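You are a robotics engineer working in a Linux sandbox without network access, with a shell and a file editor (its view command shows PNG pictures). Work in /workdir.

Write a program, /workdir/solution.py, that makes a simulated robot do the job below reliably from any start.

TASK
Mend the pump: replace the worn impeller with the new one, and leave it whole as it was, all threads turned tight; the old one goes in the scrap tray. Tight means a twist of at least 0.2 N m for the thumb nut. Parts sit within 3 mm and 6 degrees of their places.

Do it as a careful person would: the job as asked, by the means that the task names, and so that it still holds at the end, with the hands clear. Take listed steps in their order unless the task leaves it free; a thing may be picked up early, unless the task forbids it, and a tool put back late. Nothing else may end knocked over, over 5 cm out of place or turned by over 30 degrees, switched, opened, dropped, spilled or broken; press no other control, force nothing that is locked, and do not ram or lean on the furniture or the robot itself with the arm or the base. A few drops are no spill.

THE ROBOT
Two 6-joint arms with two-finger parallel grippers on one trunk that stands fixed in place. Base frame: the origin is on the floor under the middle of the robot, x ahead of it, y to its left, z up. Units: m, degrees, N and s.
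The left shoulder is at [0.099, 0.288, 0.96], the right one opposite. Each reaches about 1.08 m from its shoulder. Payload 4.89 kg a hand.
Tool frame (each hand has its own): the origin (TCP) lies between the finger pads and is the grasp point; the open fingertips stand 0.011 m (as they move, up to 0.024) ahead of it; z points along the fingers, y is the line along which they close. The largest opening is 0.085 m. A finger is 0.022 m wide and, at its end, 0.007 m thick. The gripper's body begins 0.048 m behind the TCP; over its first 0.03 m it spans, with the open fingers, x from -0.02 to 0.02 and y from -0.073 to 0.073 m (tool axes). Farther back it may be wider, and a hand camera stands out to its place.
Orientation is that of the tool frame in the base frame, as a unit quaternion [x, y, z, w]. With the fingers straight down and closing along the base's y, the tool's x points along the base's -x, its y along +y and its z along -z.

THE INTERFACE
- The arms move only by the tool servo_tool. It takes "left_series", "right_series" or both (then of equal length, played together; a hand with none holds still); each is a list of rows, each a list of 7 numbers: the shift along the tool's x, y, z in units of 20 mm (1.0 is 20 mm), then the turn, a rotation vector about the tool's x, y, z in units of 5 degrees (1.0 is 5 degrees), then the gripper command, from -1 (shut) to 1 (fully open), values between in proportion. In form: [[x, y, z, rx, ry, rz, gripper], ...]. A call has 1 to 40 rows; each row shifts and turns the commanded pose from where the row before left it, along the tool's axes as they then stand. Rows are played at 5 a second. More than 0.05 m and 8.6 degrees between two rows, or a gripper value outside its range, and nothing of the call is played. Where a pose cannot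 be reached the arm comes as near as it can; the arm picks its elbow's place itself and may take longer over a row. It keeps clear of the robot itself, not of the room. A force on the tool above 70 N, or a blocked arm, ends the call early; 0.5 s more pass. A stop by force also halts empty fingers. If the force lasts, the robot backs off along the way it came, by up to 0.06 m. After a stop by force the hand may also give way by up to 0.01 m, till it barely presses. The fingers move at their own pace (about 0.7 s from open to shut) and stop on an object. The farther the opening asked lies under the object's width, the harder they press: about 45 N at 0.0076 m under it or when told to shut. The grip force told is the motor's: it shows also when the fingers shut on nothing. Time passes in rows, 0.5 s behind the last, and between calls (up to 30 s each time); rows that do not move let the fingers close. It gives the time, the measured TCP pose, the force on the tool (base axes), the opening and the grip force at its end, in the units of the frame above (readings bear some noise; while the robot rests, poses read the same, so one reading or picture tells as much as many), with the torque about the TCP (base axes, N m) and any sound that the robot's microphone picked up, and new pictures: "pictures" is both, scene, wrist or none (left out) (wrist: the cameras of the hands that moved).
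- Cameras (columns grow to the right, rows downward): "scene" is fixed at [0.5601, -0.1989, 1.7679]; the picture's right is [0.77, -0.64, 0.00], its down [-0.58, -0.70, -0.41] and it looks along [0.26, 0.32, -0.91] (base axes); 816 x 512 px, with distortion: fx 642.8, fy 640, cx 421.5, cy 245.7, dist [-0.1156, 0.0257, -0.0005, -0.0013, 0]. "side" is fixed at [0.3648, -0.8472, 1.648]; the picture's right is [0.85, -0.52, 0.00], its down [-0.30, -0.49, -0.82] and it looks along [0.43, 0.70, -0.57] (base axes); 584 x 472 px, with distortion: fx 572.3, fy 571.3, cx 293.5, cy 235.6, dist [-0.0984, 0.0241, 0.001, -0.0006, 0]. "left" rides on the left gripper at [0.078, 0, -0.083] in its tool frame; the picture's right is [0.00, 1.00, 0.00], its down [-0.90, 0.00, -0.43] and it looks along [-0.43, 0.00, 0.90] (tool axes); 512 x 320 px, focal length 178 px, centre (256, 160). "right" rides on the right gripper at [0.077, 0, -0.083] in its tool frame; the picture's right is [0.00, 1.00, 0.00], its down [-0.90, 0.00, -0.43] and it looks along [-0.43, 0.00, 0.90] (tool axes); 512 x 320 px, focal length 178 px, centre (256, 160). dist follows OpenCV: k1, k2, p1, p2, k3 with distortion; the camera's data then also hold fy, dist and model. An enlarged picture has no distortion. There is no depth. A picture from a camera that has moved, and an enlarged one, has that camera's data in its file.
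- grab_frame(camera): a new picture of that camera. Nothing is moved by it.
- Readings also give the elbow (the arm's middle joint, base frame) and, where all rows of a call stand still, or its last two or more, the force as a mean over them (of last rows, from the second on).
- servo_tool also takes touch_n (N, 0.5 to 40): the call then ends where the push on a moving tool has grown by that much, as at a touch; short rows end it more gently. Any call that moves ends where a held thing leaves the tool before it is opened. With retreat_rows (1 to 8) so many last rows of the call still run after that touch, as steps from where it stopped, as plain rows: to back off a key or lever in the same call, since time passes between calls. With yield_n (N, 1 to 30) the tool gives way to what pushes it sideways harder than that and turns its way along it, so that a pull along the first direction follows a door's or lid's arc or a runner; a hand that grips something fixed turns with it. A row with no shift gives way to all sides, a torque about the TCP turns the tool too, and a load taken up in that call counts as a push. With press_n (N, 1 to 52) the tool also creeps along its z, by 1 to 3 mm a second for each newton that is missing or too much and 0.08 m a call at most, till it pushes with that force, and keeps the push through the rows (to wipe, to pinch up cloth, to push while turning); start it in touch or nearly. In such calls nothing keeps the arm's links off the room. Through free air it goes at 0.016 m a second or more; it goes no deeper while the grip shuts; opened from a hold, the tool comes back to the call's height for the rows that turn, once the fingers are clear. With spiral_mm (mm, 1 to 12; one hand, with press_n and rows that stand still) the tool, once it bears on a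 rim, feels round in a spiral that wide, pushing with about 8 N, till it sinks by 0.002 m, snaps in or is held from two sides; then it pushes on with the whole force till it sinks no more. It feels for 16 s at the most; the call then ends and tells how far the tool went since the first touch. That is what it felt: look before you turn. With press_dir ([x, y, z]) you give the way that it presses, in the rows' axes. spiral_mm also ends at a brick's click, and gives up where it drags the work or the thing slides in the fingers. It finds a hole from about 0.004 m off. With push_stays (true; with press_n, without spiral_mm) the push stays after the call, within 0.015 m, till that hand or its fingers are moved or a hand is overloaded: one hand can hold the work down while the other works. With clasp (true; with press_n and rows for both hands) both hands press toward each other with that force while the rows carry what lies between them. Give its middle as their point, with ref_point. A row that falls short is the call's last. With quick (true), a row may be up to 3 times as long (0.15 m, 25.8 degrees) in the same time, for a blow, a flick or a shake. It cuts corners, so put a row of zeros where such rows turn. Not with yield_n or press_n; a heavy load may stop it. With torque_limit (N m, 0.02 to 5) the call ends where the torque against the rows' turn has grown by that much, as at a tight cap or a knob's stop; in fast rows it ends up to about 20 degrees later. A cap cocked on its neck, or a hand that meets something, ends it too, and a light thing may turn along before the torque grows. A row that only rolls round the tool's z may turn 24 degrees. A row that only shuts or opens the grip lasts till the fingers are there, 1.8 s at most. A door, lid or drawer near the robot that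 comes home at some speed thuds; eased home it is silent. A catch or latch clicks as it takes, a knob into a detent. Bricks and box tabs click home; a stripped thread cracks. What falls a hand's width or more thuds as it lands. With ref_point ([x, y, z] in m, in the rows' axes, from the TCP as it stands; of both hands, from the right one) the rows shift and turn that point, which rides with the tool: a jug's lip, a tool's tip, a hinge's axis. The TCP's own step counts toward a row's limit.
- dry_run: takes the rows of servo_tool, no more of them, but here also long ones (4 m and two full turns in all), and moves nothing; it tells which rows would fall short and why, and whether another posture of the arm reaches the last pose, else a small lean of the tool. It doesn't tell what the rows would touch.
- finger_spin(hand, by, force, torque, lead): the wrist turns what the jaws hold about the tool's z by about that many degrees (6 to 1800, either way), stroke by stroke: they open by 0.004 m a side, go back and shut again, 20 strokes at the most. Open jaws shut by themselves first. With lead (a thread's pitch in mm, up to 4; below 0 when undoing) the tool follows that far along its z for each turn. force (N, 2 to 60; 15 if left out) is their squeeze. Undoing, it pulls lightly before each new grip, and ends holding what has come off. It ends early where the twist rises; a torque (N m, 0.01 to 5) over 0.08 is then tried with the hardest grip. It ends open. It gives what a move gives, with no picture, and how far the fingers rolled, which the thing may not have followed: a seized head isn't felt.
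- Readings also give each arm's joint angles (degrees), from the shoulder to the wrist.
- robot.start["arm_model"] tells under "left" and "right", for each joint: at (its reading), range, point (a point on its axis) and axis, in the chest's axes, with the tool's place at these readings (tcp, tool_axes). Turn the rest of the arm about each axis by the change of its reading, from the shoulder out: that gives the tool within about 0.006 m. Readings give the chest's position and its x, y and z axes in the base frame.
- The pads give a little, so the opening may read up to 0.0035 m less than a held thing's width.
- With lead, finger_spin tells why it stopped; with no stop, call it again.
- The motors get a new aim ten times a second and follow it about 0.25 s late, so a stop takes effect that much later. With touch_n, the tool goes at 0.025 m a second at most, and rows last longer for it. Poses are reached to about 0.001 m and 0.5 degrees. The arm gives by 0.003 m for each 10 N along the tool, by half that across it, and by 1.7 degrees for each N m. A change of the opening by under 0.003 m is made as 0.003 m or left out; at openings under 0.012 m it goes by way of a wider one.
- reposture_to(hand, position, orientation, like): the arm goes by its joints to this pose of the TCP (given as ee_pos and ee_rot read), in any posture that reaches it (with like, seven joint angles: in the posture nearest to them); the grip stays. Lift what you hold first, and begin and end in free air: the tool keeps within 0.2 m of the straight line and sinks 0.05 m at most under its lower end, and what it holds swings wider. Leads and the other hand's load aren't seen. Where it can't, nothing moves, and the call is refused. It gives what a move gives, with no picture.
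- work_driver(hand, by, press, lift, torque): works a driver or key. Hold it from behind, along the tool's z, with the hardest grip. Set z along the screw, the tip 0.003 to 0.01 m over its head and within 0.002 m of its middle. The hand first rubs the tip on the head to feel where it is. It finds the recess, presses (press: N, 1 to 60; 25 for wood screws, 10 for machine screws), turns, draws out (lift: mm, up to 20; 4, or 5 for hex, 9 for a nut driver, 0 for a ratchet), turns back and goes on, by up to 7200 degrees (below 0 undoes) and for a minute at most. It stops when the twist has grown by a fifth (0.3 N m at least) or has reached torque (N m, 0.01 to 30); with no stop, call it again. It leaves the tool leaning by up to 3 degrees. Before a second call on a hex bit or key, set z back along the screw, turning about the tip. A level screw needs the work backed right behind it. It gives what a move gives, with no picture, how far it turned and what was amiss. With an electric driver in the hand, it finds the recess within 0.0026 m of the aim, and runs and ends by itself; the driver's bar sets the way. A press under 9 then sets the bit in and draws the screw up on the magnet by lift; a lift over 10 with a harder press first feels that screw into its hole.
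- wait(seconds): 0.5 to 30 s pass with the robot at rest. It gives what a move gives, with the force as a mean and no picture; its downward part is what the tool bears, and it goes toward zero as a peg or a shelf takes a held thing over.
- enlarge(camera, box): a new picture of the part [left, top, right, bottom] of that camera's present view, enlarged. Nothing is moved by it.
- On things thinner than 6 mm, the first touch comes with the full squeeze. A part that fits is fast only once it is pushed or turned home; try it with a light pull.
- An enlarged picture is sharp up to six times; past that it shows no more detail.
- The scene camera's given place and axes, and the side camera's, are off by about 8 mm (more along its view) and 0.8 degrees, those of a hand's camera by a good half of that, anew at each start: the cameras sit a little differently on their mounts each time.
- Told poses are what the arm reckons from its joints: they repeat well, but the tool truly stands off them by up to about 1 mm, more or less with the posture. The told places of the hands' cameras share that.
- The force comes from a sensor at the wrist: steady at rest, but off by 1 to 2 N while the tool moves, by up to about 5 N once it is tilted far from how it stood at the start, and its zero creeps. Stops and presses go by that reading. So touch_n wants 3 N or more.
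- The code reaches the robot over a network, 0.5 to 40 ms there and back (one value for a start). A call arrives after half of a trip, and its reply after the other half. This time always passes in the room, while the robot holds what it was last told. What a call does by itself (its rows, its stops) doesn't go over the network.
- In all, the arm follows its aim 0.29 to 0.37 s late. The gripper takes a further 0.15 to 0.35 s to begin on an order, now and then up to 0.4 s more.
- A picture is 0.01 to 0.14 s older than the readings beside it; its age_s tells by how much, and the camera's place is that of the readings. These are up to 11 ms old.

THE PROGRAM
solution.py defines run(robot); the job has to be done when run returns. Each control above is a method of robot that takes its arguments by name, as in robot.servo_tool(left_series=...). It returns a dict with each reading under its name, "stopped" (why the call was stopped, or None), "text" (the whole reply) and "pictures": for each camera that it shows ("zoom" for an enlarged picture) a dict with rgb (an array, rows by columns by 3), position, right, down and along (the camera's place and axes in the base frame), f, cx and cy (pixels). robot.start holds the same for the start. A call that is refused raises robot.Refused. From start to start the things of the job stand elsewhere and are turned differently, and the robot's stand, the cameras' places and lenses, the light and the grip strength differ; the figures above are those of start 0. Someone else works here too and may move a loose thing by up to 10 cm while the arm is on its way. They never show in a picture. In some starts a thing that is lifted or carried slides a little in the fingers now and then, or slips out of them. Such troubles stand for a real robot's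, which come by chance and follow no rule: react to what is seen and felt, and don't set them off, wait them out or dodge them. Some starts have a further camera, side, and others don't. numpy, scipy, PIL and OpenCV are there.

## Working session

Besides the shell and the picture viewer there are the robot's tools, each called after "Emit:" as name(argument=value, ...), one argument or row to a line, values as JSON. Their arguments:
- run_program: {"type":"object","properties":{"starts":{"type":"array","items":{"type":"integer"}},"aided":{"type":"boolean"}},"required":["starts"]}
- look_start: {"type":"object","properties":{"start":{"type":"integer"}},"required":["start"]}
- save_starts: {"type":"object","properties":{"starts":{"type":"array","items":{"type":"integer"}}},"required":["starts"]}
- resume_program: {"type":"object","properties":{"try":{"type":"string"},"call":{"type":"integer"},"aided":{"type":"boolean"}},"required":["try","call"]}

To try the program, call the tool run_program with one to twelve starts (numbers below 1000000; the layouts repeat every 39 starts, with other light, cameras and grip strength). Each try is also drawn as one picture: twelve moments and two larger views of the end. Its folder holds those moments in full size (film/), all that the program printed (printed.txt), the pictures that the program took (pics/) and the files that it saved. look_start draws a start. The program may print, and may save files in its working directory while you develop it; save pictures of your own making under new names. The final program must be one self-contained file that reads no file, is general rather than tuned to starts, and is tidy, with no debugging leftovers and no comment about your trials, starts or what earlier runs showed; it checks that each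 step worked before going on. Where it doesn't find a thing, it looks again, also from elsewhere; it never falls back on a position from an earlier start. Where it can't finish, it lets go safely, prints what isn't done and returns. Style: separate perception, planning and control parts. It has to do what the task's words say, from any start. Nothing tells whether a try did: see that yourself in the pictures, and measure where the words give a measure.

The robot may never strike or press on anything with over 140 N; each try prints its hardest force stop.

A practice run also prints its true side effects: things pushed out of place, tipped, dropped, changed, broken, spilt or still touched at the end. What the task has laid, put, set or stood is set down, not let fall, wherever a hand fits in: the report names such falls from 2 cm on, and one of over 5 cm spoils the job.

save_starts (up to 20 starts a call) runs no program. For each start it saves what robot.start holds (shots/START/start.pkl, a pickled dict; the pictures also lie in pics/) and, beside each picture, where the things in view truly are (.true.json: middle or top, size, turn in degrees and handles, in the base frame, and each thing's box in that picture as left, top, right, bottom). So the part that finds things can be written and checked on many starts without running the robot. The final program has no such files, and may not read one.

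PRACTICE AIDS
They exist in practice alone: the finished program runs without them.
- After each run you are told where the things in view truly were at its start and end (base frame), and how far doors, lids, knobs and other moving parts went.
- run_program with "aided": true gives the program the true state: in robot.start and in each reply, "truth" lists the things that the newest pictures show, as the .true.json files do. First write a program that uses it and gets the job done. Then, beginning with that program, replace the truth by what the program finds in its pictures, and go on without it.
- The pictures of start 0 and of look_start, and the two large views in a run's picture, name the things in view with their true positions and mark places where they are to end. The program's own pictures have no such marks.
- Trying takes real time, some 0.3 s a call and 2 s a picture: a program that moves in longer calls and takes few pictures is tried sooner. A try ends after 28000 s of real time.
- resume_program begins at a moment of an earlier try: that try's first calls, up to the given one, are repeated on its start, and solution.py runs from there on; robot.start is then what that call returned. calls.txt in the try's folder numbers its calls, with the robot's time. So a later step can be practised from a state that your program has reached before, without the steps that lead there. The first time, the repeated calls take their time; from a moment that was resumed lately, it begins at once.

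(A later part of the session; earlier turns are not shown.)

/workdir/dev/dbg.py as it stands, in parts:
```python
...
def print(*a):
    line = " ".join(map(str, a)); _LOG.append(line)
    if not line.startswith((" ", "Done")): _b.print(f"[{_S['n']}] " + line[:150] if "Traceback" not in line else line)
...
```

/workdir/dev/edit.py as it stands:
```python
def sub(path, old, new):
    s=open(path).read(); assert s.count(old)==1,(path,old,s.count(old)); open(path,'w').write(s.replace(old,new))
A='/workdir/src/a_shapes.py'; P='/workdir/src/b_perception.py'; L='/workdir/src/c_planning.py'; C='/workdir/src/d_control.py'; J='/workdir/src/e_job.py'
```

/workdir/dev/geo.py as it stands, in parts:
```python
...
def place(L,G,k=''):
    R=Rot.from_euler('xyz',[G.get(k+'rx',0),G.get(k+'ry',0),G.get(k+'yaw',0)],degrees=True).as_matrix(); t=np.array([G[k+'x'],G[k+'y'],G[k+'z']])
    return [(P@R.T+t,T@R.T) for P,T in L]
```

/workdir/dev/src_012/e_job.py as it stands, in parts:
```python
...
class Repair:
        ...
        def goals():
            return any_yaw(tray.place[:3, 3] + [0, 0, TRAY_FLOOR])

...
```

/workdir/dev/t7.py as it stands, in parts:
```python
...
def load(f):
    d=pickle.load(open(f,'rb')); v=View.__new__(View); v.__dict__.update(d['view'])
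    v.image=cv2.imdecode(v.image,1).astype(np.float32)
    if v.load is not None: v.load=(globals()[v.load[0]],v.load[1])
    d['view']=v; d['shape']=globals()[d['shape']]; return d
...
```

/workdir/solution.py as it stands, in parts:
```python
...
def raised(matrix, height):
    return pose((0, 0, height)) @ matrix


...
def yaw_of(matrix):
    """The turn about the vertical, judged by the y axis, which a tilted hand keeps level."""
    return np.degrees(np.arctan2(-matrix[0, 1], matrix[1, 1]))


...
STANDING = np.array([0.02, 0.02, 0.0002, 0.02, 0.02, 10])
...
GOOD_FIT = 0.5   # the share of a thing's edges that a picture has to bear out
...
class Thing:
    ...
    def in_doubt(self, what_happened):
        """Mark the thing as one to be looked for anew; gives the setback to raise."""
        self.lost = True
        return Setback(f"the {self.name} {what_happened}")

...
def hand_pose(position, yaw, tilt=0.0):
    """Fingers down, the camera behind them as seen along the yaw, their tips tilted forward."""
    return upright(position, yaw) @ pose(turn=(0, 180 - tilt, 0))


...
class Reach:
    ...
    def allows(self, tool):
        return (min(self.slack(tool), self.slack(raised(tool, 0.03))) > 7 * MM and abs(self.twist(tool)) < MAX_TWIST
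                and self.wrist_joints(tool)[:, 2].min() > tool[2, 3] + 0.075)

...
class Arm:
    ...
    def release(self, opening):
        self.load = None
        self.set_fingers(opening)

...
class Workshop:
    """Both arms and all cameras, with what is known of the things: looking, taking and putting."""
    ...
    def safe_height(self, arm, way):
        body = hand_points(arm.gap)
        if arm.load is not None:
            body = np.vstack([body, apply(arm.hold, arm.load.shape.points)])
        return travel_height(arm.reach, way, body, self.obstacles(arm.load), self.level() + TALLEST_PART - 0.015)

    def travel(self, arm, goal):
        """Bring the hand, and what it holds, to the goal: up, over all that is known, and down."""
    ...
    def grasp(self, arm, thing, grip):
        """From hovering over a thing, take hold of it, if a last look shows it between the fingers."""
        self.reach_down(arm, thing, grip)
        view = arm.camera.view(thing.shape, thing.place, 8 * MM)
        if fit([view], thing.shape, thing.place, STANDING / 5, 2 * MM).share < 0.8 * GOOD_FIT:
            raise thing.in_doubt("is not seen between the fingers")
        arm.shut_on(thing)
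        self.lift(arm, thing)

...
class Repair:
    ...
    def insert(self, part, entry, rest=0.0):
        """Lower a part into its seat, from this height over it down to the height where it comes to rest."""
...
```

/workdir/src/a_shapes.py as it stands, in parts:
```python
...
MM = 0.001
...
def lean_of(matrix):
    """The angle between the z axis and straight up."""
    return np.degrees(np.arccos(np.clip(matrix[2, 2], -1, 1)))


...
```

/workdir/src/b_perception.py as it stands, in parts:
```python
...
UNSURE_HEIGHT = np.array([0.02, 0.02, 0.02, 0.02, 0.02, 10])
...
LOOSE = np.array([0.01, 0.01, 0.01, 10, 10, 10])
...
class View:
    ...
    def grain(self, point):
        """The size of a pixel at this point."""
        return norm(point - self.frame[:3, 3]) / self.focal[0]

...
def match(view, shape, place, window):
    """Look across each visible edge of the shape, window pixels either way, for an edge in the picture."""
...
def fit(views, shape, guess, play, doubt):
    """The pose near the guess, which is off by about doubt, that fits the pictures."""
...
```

View /workdir/dev/m.png

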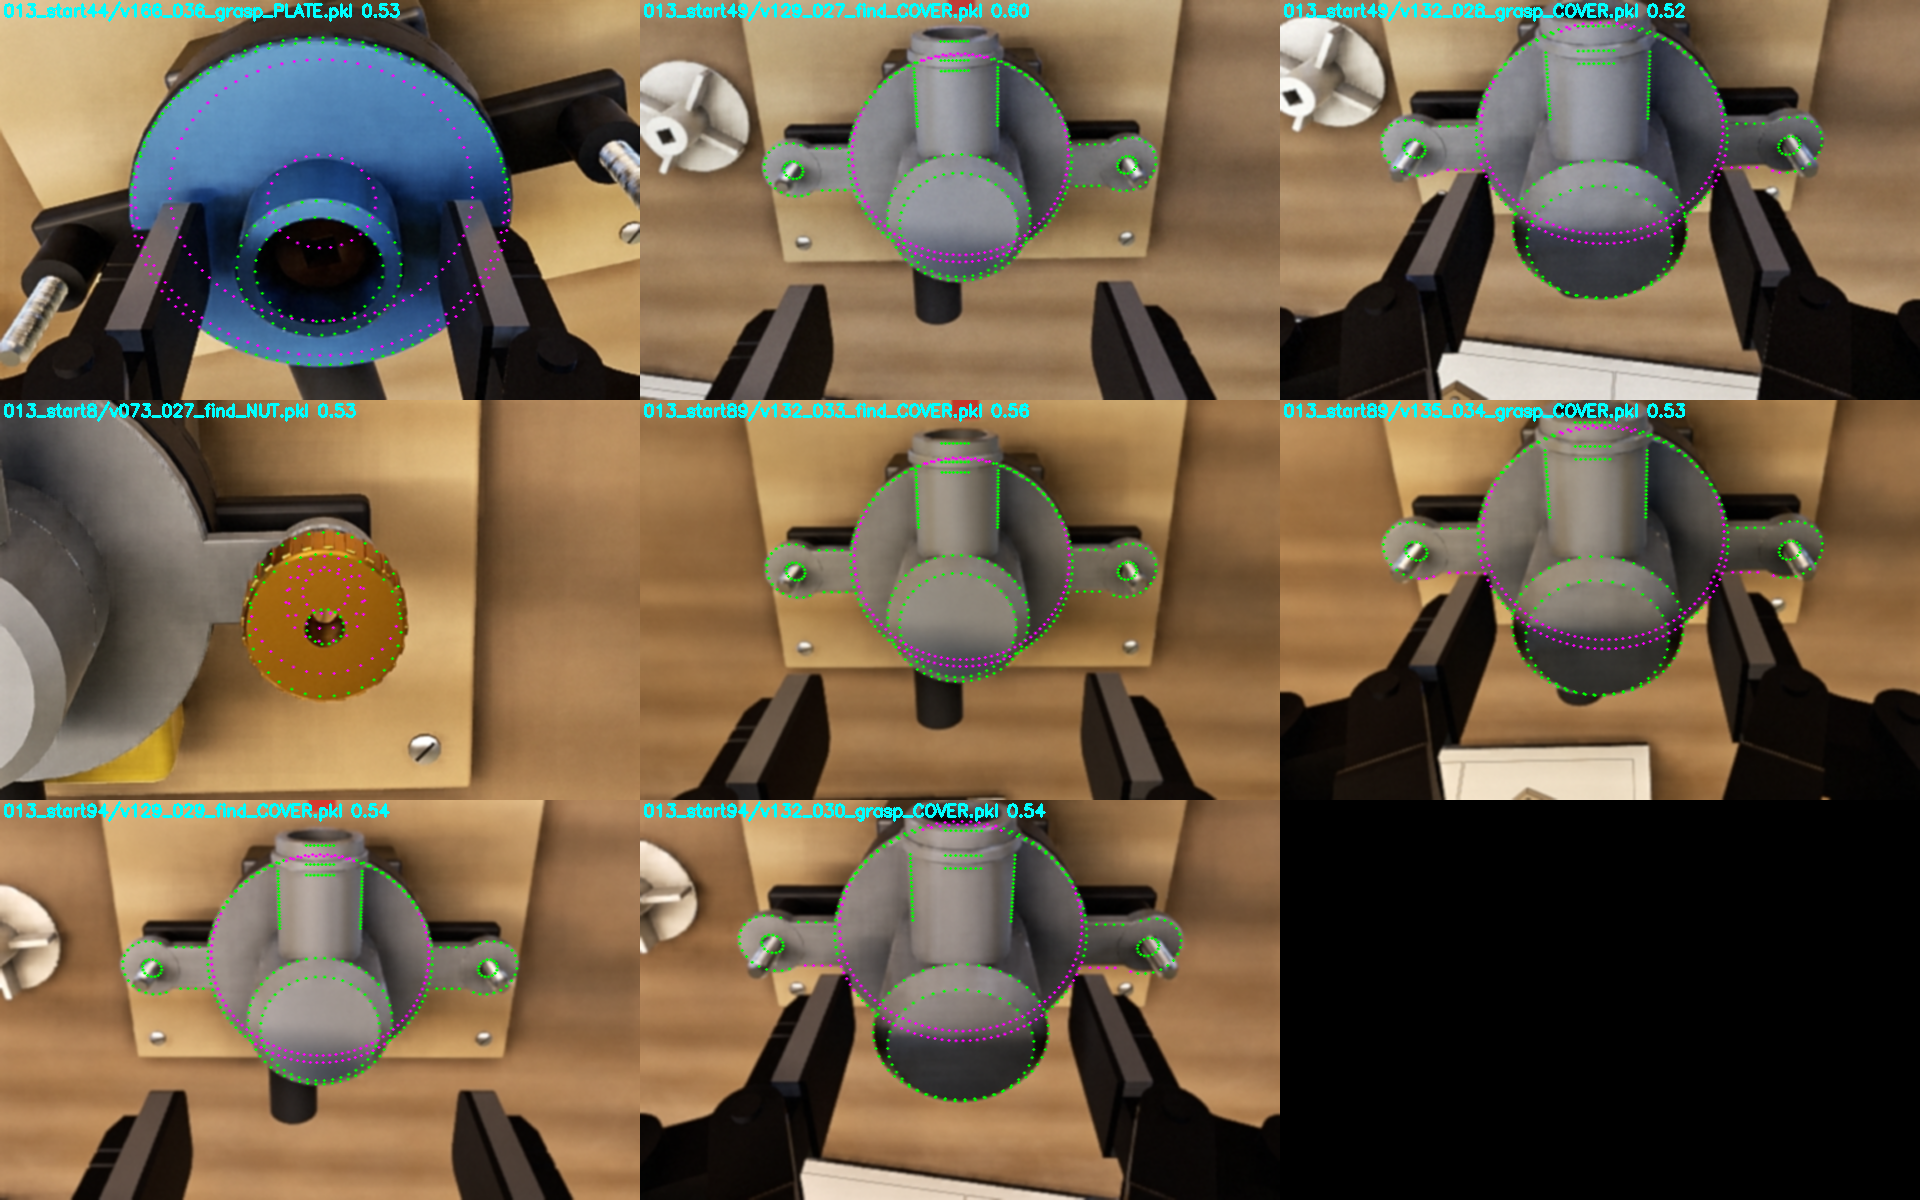

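```bash
cd /workdir/dev && cat > t14.py <<'EOF'
from t7 import *
for run in ('013_start44','013_start49','013_start8','013_start39','013_start54','013_start84','013_start89','013_start94','013_start55','013_start57'):
  for f in sorted(glob.glob(f'/workdir/runs/{run}/v*.pkl')):
    if 'PUMP' in f or 'seated' in f or 'held' in f: continue
    d=load(f); v=d['view']; sh=d['shape']; p=d['result']
    if p is None: continue
    s=match(v,sh,p,2.5).share
    if s<(0.7 if d['kind']=='find' else 0.6):
        a=fit([v],sh,p,UNSURE_HEIGHT,2*MM); b=fit([v],sh,p,LOOSE,2*MM)
        print(f[14:],round(s,2),'| z',round(a.share,2),(a.place-p)[:3,3]*1000,'| loose',round(b.share,2),(b.place-p)[:3,3]*1000,round(lean_of(b.place),1), 'grain',round(v.grain(p[:3,3])*1000,2))
EOF
python3 t14.py
```

```text
013_start44/v026_020_find_TRAY.pkl 0.69 | z 0.81 [  2.92  -2.06 -16.53] | loose 0.86 [ 0.27 -0.51 -4.95] 4.3 grain 1.62
013_start44/v148_032_grasp_COVER.pkl 0.59 | z 0.67 [-0.66  0.1   0.68] | loose 0.65 [-0.73  0.05  0.69] 0.1 grain 0.42
013_start44/v166_036_grasp_PLATE.pkl 0.53 | z 0.85 [-0.44  0.18  1.04] | loose 0.86 [-0.53  0.26  1.17] 0.3 grain 0.28
013_start49/v129_027_find_COVER.pkl 0.6 | z 0.76 [-0.64 -0.01  1.6 ] | loose 0.77 [-0.78 -0.02  1.59] 0.3 grain 0.46
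013_start49/v132_028_grasp_COVER.pkl 0.52 | z 0.61 [-0.7   0.05  0.71] | loose 0.61 [-0.75  0.03  0.62] 0.3 grain 0.41
013_start8/v073_027_find_NUT.pkl 0.53 | z 0.79 [-3.59  0.25  9.54] | loose 0.85 [-2.13 -0.01  5.8 ] 0.8 grain 0.23
013_start8/v148_036_grasp_COVER.pkl 0.59 | z 0.72 [-0.82  0.    0.96] | loose 0.71 [-0.97 -0.06  0.96] 0.4 grain 0.41
013_start39/v134_028_grasp_COVER.pkl 0.58 | z 0.56 [-0.72  0.21  0.65] | loose 0.62 [-0.82  0.08  0.5 ] 0.4 grain 0.41
013_start54/v129_027_find_COVER.pkl 0.61 | z 0.81 [-0.71 -0.    1.19] | loose 0.81 [-0.74 -0.01  1.15] 0.1 grain 0.46
013_start54/v134_028_grasp_COVER.pkl 0.58 | z 0.68 [-0.84  0.04  0.85] | loose 0.65 [-0.96 -0.03  0.86] 0.3 grain 0.42
013_start84/v129_027_find_COVER.pkl 0.7 | z 0.81 [-0.47 -0.01  0.95] | loose 0.8 [-0.6  -0.    0.99] 0.2 grain 0.46
013_start84/v133_028_grasp_COVER.pkl 0.59 | z 0.65 [-0.72  0.09  0.7 ] | loose 0.69 [-0.87  0.05  0.66] 0.4 grain 0.41
013_start89/v132_033_find_COVER.pkl 0.56 | z 0.75 [-1.    0.01  1.79] | loose 0.73 [-1.05  0.01  1.74] 0.2 grain 0.46
013_start89/v135_034_grasp_COVER.pkl 0.53 | z 0.59 [-0.65  0.05  0.74] | loose 0.64 [-0.7   0.04  0.47] 0.6 grain 0.41
013_start89/v236_059_grasp_PLATE.pkl 0.56 | z 0.7 [-0.62  0.13  0.73] | loose 0.81 [-0.93  0.16  1.3 ] 0.6 grain 0.28
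013_start89/v266_065_find_COVER.pkl 0.67 | z 0.67 [ 0.14  0.   -0.44] | loose 0.66 [ 0.23 -0.03 -0.6 ] 0.2 grain 1.77
013_start94/v026_022_find_TRAY.pkl 0.69 | z 0.81 [-3.05  5.97 12.91] | loose 0.76 [0.88 0.78 1.04] 3.3 grain 1.84
013_start94/v129_029_find_COVER.pkl 0.54 | z 0.76 [-0.91 -0.07  1.72] | loose 0.78 [-1.   -0.07  1.73] 0.1 grain 0.46
013_start94/v132_030_grasp_COVER.pkl 0.54 | z 0.61 [-0.81 -0.    0.72] | loose 0.62 [-0.92  0.    0.63] 0.4 grain 0.41
013_start94/v147_033_find_PLATE.pkl 0.69 | z 0.81 [-0.53  0.18  0.77] | loose 0.79 [-0.59  0.21  0.94] 0.4 grain 0.33
013_start55/v318_068_find_NUT.pkl 0.62 | z 0.74 [ 1.19 -1.18 -4.06] | loose 0.79 [ 0.51 -0.32 -2.61] 1.7 grain 0.19
013_start55/v344_071_find_NUT.pkl 0.62 | z 0.73 [  5.84  -1.59 -16.23] | loose 0.71 [0.73 0.34 0.12] 2.5 grain 0.18
013_start55/v346_072_find_NUT.pkl 0.59 | z 0.59 [ 1.37 -0.58 -3.42] | loose 0.65 [ 0.64  0.36 -0.16] 2.0 grain 0.19
013_start55/v349_073_grasp_NUT.pkl 0.3 | z 0.41 [ 2.74 -0.37 -4.21] | loose 0.42 [ 2.84 -0.27 -4.  ] 0.9 grain 0.15
013_start55/v355_074_find_NUT.pkl 0.55 | z 0.67 [  5.51  -1.48 -14.76] | loose 0.67 [  3.68  -0.91 -11.81] 2.0 grain 0.19
013_start55/v358_075_grasp_NUT.pkl 0.35 | z 0.41 [ 1.83 -0.55 -2.3 ] | loose 0.36 [ 1.77 -0.18 -1.85] 1.7 grain 0.15
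013_start55/v364_076_find_NUT.pkl 0.59 | z 0.64 [  4.97  -1.55 -13.9 ] | loose 0.58 [ 1.38 -0.15 -0.29] 3.4 grain 0.19
013_start55/v367_077_grasp_NUT.pkl 0.29 | z 0.39 [ 1.22 -0.21 -1.89] | loose 0.38 [ 1.48 -0.06 -1.92] 1.5 grain 0.15
013_start55/v373_078_find_NUT.pkl 0.56 | z 0.73 [  4.82  -1.39 -13.04] | loose 0.76 [  3.76  -0.8  -11.56] 2.1 grain 0.19
013_start55/v376_079_grasp_NUT.pkl 0.3 | z 0.58 [ 3.56 -0.8  -7.77] | loose 0.4 [-0.16  1.33  1.55] 5.4 grain 0.15
013_start55/v382_080_find_NUT.pkl 0.62 | z 0.7 [  4.82  -1.29 -12.94] | loose 0.7 [  3.07  -0.6  -10.66] 2.6 grain 0.19
013_start55/v385_081_grasp_NUT.pkl 0.39 | z 0.42 [-1.91  0.4   2.07] | loose 0.55 [-0.07  0.7   1.81] 6.1 grain 0.15
013_start55/v391_082_find_NUT.pkl 0.58 | z 0.71 [  5.23  -1.91 -14.07] | loose 0.73 [  3.43  -0.76 -10.96] 2.6 grain 0.19
013_start55/v394_083_grasp_NUT.pkl 0.23 | z 0.52 [-2.56  1.11  1.02] | loose 0.51 [-0.93  1.65  0.7 ] 5.6 grain 0.15
013_start57/v129_027_find_COVER.pkl 0.62 | z 0.74 [-0.71  0.01  1.37] | loose 0.74 [-0.72  0.01  1.34] 0.1 grain 0.47
013_start57/v132_028_grasp_COVER.pkl 0.55 | z 0.66 [-0.81  0.17  0.84] | loose 0.7 [-0.88  0.12  0.72] 0.4 grain 0.42
013_start57/v150_032_grasp_PLATE.pkl 0.53 | z 0.77 [-0.96  0.42  1.35] | loose 0.79 [-1.06  0.45  1.55] 0.4 grain 0.28
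013_start57/v224_051_find_PLATE.pkl 0.68 | z 0.82 [-0.46  0.28  1.13] | loose 0.83 [-0.48  0.28  1.16] 0.1 grain 0.33
013_start57/v278_064_find_NUT.pkl 0.58 | z 0.7 [ 2.08 -0.3  -4.05] | loose 0.71 [ 1.86  0.27 -2.95] 2.8 grain 0.19
013_start57/v281_065_grasp_NUT.pkl 0.55 | z 0.73 [ 3.07 -0.23 -5.36] | loose 0.76 [ 2.56  0.02 -5.08] 1.1 grain 0.15
013_start57/v302_067_find_NUT.pkl 0.68 | z 0.68 [ 0.29  0.18 -0.65] | loose 0.69 [-1.    0.3   1.18] 1.9 grain 0.2
013_start57/v377_073_find_NUT.pkl 0.65 | z 0.66 [ 0.07 -0.03 -0.16] | loose 0.64 [ 0.47 -0.39  0.31] 3.8 grain 0.19
013_start57/v426_074_find_NUT.pkl 0.65 | z 0.63 [ 0.2  -0.09 -0.45] | loose 0.7 [ 0.44 -0.42 -0.15] 2.8 grain 0.19
013_start57/v475_075_find_NUT.pkl 0.66 | z 0.66 [ 0.2  -0.04 -0.49] | loose 0.6 [ 0.67  0.06 -0.43] 2.6 grain 0.19
013_start57/v525_076_find_NUT.pkl 0.63 | z 0.66 [ 0.28  0.01 -0.9 ] | loose 0.65 [ 0.44 -0.66 -0.07] 4.5 grain 0.19
013_start57/v574_077_find_NUT.pkl 0.69 | z 0.68 [ 0.6  -0.2  -1.14] | loose 0.67 [ 1.12  0.06 -1.18] 2.7 grain 0.19
013_start57/v623_078_find_NUT.pkl 0.66 | z 0.68 [ 0.47 -0.16 -1.09] | loose 0.65 [ 0.37 -0.02 -0.05] 2.4 grain 0.19
013_start57/v672_079_find_NUT.pkl 0.62 | z 0.63 [ 0.08 -0.02 -0.19] | loose 0.66 [ 0.65  0.05 -0.41] 2.2 grain 0.19
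013_start57/v721_080_find_NUT.pkl 0.63 | z 0.62 [ 0.3  -0.11 -0.64] | loose 0.62 [ 0.76 -0.31 -0.58] 2.8 grain 0.19
```

```bash
cd /workdir && grep -h "check_seated \(COVER\|PLATE\|NEW\)" runs/013_*/log.txt | sort | head -40; grep -h "truth \(pump cover\|inlet\)" runs/013_start49/log.txt | head -20
```

```text
    check_seated COVER [ 0.   0.   1.2 -0.1  0.1  0. ] share 0.76
    check_seated COVER [ 0.   0.   1.3 -0.3  0.2 -0.2] share 0.66
    check_seated COVER [ 0.   0.   1.3 -1.2 -0.2 -0.5] share 0.57
    check_seated COVER [ 0.  -0.   1.1  0.1  0.2  0. ] share 0.77
    check_seated COVER [-0.   0.   0.4 -0.8 -0.1 -0.4] share 0.57
    check_seated COVER [-0.   0.   0.7 -0.1  0.1 -0.1] share 0.73
    check_seated COVER [-0.   0.   1.4 -0.9  0.3 -0.6] share 0.59
    check_seated COVER [-0.   0.  -0.  -0.8 -0.4 -0.7] share 0.58
    check_seated COVER [-0.  -0.   0.6  0.1 -0.1 -0.1] share 0.73
    check_seated COVER [-0.  -0.   0.6  0.2 -0.3  0. ] share 0.72
    check_seated COVER [-0.  -0.   1.   0.  -0.1  0.1] share 0.72
    check_seated NEW_IMPELLER [ 0.   0.   0.7 -0.3 -0.  -0.1] share 0.88
    check_seated NEW_IMPELLER [ 0.   0.   0.8 -0.6  0.1 -0.2] share 0.85
    check_seated NEW_IMPELLER [ 0.   0.   0.9 -0.1 -0.  -0.1] share 0.82
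    check_seated NEW_IMPELLER [ 0.   0.   1.  -1.2  0.3 -0.7] share 0.68
    check_seated NEW_IMPELLER [ 0.   0.   1.4 -0.1  0.3 -0.2] share 0.82
    check_seated NEW_IMPELLER [ 0.  -0.   1.3  0.3  0.1  0.1] share 0.82
    check_seated NEW_IMPELLER [-0.   0.  -0.  -0.1  0.2 -0.1] share 0.88
    check_seated NEW_IMPELLER [-0.  -0.   0.4 -0.  -0.1  0. ] share 0.83
    check_seated NEW_IMPELLER [-0.  -0.   0.5  0.8 -0.3  0.4] share 0.82
    check_seated NEW_IMPELLER [-0.  -0.   0.8  0.7 -0.   0.3] share 0.75
    check_seated NEW_IMPELLER [-0.  -0.  -0.7  0.8 -0.3  0.3] share 0.71
    check_seated PLATE [ 0.   0.   0.3 -2.3 -0.  -0. ] share 0.48
    check_seated PLATE [ 0.   0.   0.4 -0.2  0.2  0. ] share 0.77
    check_seated PLATE [ 0.   0.   2.4 -0.3  0.6  0. ] share 0.65
    check_seated PLATE [-0.   0.   0.7 -0.2  0.1  0. ] share 0.78
    check_seated PLATE [-0.  -0.   0.8  1.4 -0.4 -0. ] share 0.60
    check_seated PLATE [-0.  -0.   0.9  0.7 -0.4 -0. ] share 0.69
    check_seated PLATE [-0.  -0.   1.1  0.2  0.2 -0. ] share 0.84
    check_seated PLATE [-0.  -0.   1.7  1.2 -0.1 -0. ] share 0.65
    check_seated PLATE [-0.  -0.  -1.5 -0.7 -1.3 -0. ] share 0.53
    check_seated PLATE [0.  0.  1.6 0.1 0.6 0. ] share 0.81
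    check_seated PLATE [0.  0.  2.  0.2 0.9 0. ] share 0.77
      truth pump cover [0.879, 0.11, 0.821] yaw -90.0 tilt 0 foot [0.796, 0.846]
      truth inlet plate [0.885, 0.11, 0.799] yaw -90.0 tilt 0 foot [0.787, 0.812]
      truth pump cover [0.878, 0.109, 0.821] yaw -90.0 tilt 1 foot [0.796, 0.847]
      truth pump cover [0.878, 0.109, 0.821] yaw -90.0 tilt 0 foot [0.796, 0.846]
      truth pump cover [0.848, 0.33, 0.805] yaw -90.0 tilt 0 foot [0.78, 0.83]
      truth pump cover [0.849, 0.33, 0.75] yaw -90.0 tilt 0 foot [0.725, 0.775]
      truth inlet plate [0.774, -0.069, 0.792] yaw -105.0 tilt 0 foot [0.779, 0.805]
      truth inlet plate [0.774, -0.069, 0.737] yaw -105.0 tilt 0 foot [0.725, 0.75]
      truth inlet plate [0.885, 0.109, 0.823] yaw -90.0 tilt 0 foot [0.81, 0.835]
      truth pump cover [0.879, 0.11, 0.853] yaw -90.0 tilt 0 foot [0.827, 0.878]
      truth pump cover [0.879, 0.109, 0.821] yaw -90.0 tilt 1 foot [0.795, 0.847]
      truth inlet plate [0.885, 0.11, 0.8] yaw -90.0 tilt 0 foot [0.787, 0.812]
      truth pump cover [0.879, 0.109, 0.821] yaw -90.0 tilt 0 foot [0.795, 0.846]
```

```bash
cd /workdir && python3 - <<'EOF'
import sys; sys.path.insert(0,'dev')
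from edit import *
sub(J, 'thing.place, STANDING / 5, 2 * MM).share < 0.8 * GOOD_FIT', 'thing.place, LOOSE / 5, 2 * MM).share < 0.8 * GOOD_FIT')
EOF
cat > dev/drops.py <<'EOF'

# ---- practice only: let parts go on purpose, to try the recovery
_bring = Workshop.bring_over
_D = {}
def _dropping(self, arm, goals, height):
    thing = arm.load
    if not _D:
        _D["rng"] = np.random.default_rng(int(abs(self.pump.place[:3, 3].sum()) * 1e7) % 100000)
    rng = _D["rng"]
    _D.setdefault(thing.name, int(rng.integers(1, 3)) if thing.name != "new impeller" else 1)
    _D[thing.name] -= 1
    if _D[thing.name] == 0:
        share = rng.uniform(0.3, 0.9)
        tool = hand_pose(arm.tool[:3, 3] * (1 - share) + goals[0][:3, 3] * share, yaw_of(arm.tool), rng.choice([-55, -40, -25, 25]))
        if not arm.reach.allows(raised(tool, 0.05)):
            tool = hand_pose(tool[:3, 3], yaw_of(arm.tool), 0)
        tool = raised(tool, self.safe_height(arm, [tool]) - tool[2, 3] + rng.uniform(0, 0.02))
        self.travel(arm, tool)
        arm.release(arm.gap + 0.02)
        raise thing.in_doubt("was let go for the test")
    return _bring(self, arm, goals, height)
Workshop.bring_over = _dropping
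EOF
cat > dev/build.sh <<'EOF'
#!/bin/bash
cd /workdir
cat src/[a-e]_*.py > solution.py
if [ "$1" != clean ]; then cat dev/dbg.py >> solution.py; fi
if [ "$1" = drops ]; then cat dev/drops.py >> solution.py; fi
python3 -c "import ast,sys; ast.parse(open('/workdir/solution.py').read())" && wc -l solution.py
EOF
cat > dev/names.py <<'EOF'
"""poor man's pyflakes: undefined and unused global names, unused attributes"""
import ast, builtins, glob, re, symtable
src=''.join(open(f).read() for f in sorted(glob.glob('/workdir/src/[a-z]_*.py')))
top=symtable.symtable(src,'s','exec'); defined={s.get_name() for s in top.get_symbols() if s.is_assigned() or s.is_imported() or s.is_namespace()}
def walk(t):
    for s in t.get_symbols():
        if s.is_global() and s.is_referenced() and s.get_name() not in defined and not hasattr(builtins,s.get_name()): print('undefined',s.get_name(),'in',t.get_name())
        if t.get_type()=='function' and s.is_local() and not s.is_referenced() and not s.get_name().startswith(('_','.')) and s.get_name()!='self' and not any(s.get_name() in [x.get_name() for x in c.get_symbols()] for c in t.get_children()): print('unused local',s.get_name(),'in',t.get_name())
    for c in t.get_children(): walk(c)
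walk(top)
tree=ast.parse(src)
names=defined|{n.name for n in ast.walk(tree) if isinstance(n,ast.FunctionDef)}|{n.attr for n in ast.walk(tree) if isinstance(n,ast.Attribute) and isinstance(n.ctx,ast.Store)}
for n in sorted(names):
    if len(re.findall(r'\b'+n+r'\b',src))<2: print('unused',n)
for i,l in enumerate(src.splitlines()):
    if len(l)>120: print('long',i+1,len(l),l[:60])
EOF
python3 dev/names.py; dev/build.sh
```

```text
unused local z in lines
unused local heading in lines
unused local x in lifted
unused local y in lifted
unused local z in lifted
unused local x in stacked
unused local y in stacked
unused local z in stacked
unused local shape in attitudes
unused local shifts in tumbled_candidates
unused local place in errors
unused local mount in errors
unused local place in lambda
unused local play in find
unused local cell in find
unused local shape in calibrate
unused local pinch in find_in_fingers
unused local reach in plan_release
unused local shape in plan_release
unused local hold in plan_release
unused local obstacles in plan_release
unused local position in any_yaw
unused local robot in __init__
unused local height in travel
unused local thing in spot_from_afar
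unused local centre in spot_from_afar
unused local words in each
unused local step in each
unused run
long 556 121     fits = best_fits([pinch @ pose((x * MM, 0, z * MM), (0, 
1749 solution.py
```

Emit:
run_program(
  starts=[55,57,40,79],
  aided=true,
)

```text
start 55: the program ran to its end; ended at 985 s after 500 calls; force stops 0; side effects: none; picture: runs/016_start55/film.png
truly, at the start (base frame, m): new impeller middle [0.852, 0.006, 0.739], turned -39.0 degrees; pump cover middle [0.829, 0.16, 0.821], turned -90.0 degrees; thumb nut middle [0.835, 0.22, 0.809], turned -90.0 degrees; thumb nut middle [0.835, 0.1, 0.809], turned -90.0 degrees; scrap tray top [0.855, -0.28, 0.729], turned -90.0 degrees
truly, at the end (base frame, m): new impeller middle [0.835, 0.159, 0.791], turned -180.0 degrees; inlet plate middle [0.835, 0.159, 0.799], turned -90.0 degrees; pump cover middle [0.829, 0.159, 0.821], turned -90.0 degrees; thumb nut middle [0.835, 0.22, 0.81], turned -6.0 degrees; thumb nut middle [0.835, 0.1, 0.809], turned 163.0 degrees; worn impeller middle [0.852, -0.28, 0.743], turned -81.0 degrees; scrap tray top [0.855, -0.28, 0.729], turned -90.0 degrees
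[216] Setback: the new impeller slipped out of the fingers.
[218] Looking for the new impeller.
[238] Setback: the new impeller slipped out of the fingers.
[240] Looking for the new impeller.
[271] The new impeller lies tilted by 132 degrees.
[288] Looking for the new impeller.
[500] sim 985.0 real 1569 calls 500

start 57: the program ran to its end; ended at 809 s after 438 calls; force stops 0; side effects: none; picture: runs/016_start57/film.png
truly, at the start (base frame, m): new impeller middle [0.678, -0.129, 0.739], turned -117.0 degrees; pump cover middle [0.829, 0.16, 0.821], turned -90.0 degrees; thumb nut middle [0.835, 0.22, 0.809], turned -90.0 degrees; thumb nut middle [0.835, 0.1, 0.809], turned -90.0 degrees; scrap tray top [0.855, -0.28, 0.729], turned -90.0 degrees
truly, at the end (base frame, m): new impeller middle [0.835, 0.16, 0.791], turned -90.0 degrees; inlet plate middle [0.835, 0.16, 0.799], turned -101.0 degrees; pump cover middle [0.829, 0.16, 0.821], turned -90.0 degrees; thumb nut middle [0.835, 0.22, 0.81], turned -4.0 degrees; thumb nut middle [0.835, 0.1, 0.809], turned 179.0 degrees; worn impeller middle [0.855, -0.279, 0.743], turned -90.0 degrees; scrap tray top [0.855, -0.28, 0.729], turned -90.0 degrees
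[155] Setback: the inlet plate slipped out of the fingers.
[157] Looking for the inlet plate.
[328] Setback: the second nut slipped out of the fingers.
[330] Looking for the second nut.
[438] sim 808.7 real 1341 calls 438

start 40: the program ran to its end; ended at 764 s after 410 calls; force stops 0; side effects: none; picture: runs/016_start40/film.png
truly, at the start (base frame, m): new impeller middle [0.673, -0.09, 0.739], turned -26.0 degrees; inlet plate middle [0.835, 0.06, 0.799], turned -90.0 degrees; pump cover middle [0.829, 0.06, 0.821], turned -90.0 degrees; thumb nut middle [0.835, 0.12, 0.809], turned -90.0 degrees; thumb nut middle [0.835, 0.0, 0.809], turned -90.0 degrees; scrap tray top [0.855, -0.158, 0.729], turned 157.0 degrees; scrap tray middle [0.855, -0.158, 0.737], turned 157.0 degrees
truly, at the end (base frame, m): new impeller middle [0.835, 0.06, 0.791], turned 0.0 degrees; pump cover middle [0.829, 0.059, 0.821], turned -90.0 degrees; thumb nut middle [0.835, 0.12, 0.81], turned -11.0 degrees; thumb nut middle [0.835, 0.0, 0.809], turned 179.0 degrees; worn impeller middle [0.855, -0.158, 0.743], turned -75.0 degrees; scrap tray top [0.855, -0.158, 0.729], turned 157.0 degrees
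[410] sim 764.4 real 1247 calls 410

start 79: the program ran to its end; ended at 779 s after 401 calls; force stops 0; side effects: none; picture: runs/016_start79/film.png
truly, at the start (base frame, m): new impeller middle [0.673, -0.09, 0.739], turned -26.0 degrees; pump cover middle [0.829, 0.06, 0.821], turned -90.0 degrees; thumb nut middle [0.835, 0.12, 0.809], turned -90.0 degrees; thumb nut middle [0.835, 0.0, 0.809], turned -90.0 degrees; scrap tray top [0.855, -0.158, 0.729], turned 157.0 degrees
truly, at the end (base frame, m): new impeller middle [0.835, 0.06, 0.791], turned 0.0 degrees; pump cover middle [0.829, 0.059, 0.821], turned -90.0 degrees; thumb nut middle [0.835, 0.12, 0.81], turned 3.0 degrees; thumb nut middle [0.835, 0.0, 0.809], turned 163.0 degrees; worn impeller middle [0.854, -0.158, 0.743], turned -75.0 degrees; scrap tray top [0.855, -0.158, 0.729], turned 157.0 degrees
[401] sim 778.9 real 1264 calls 401
```

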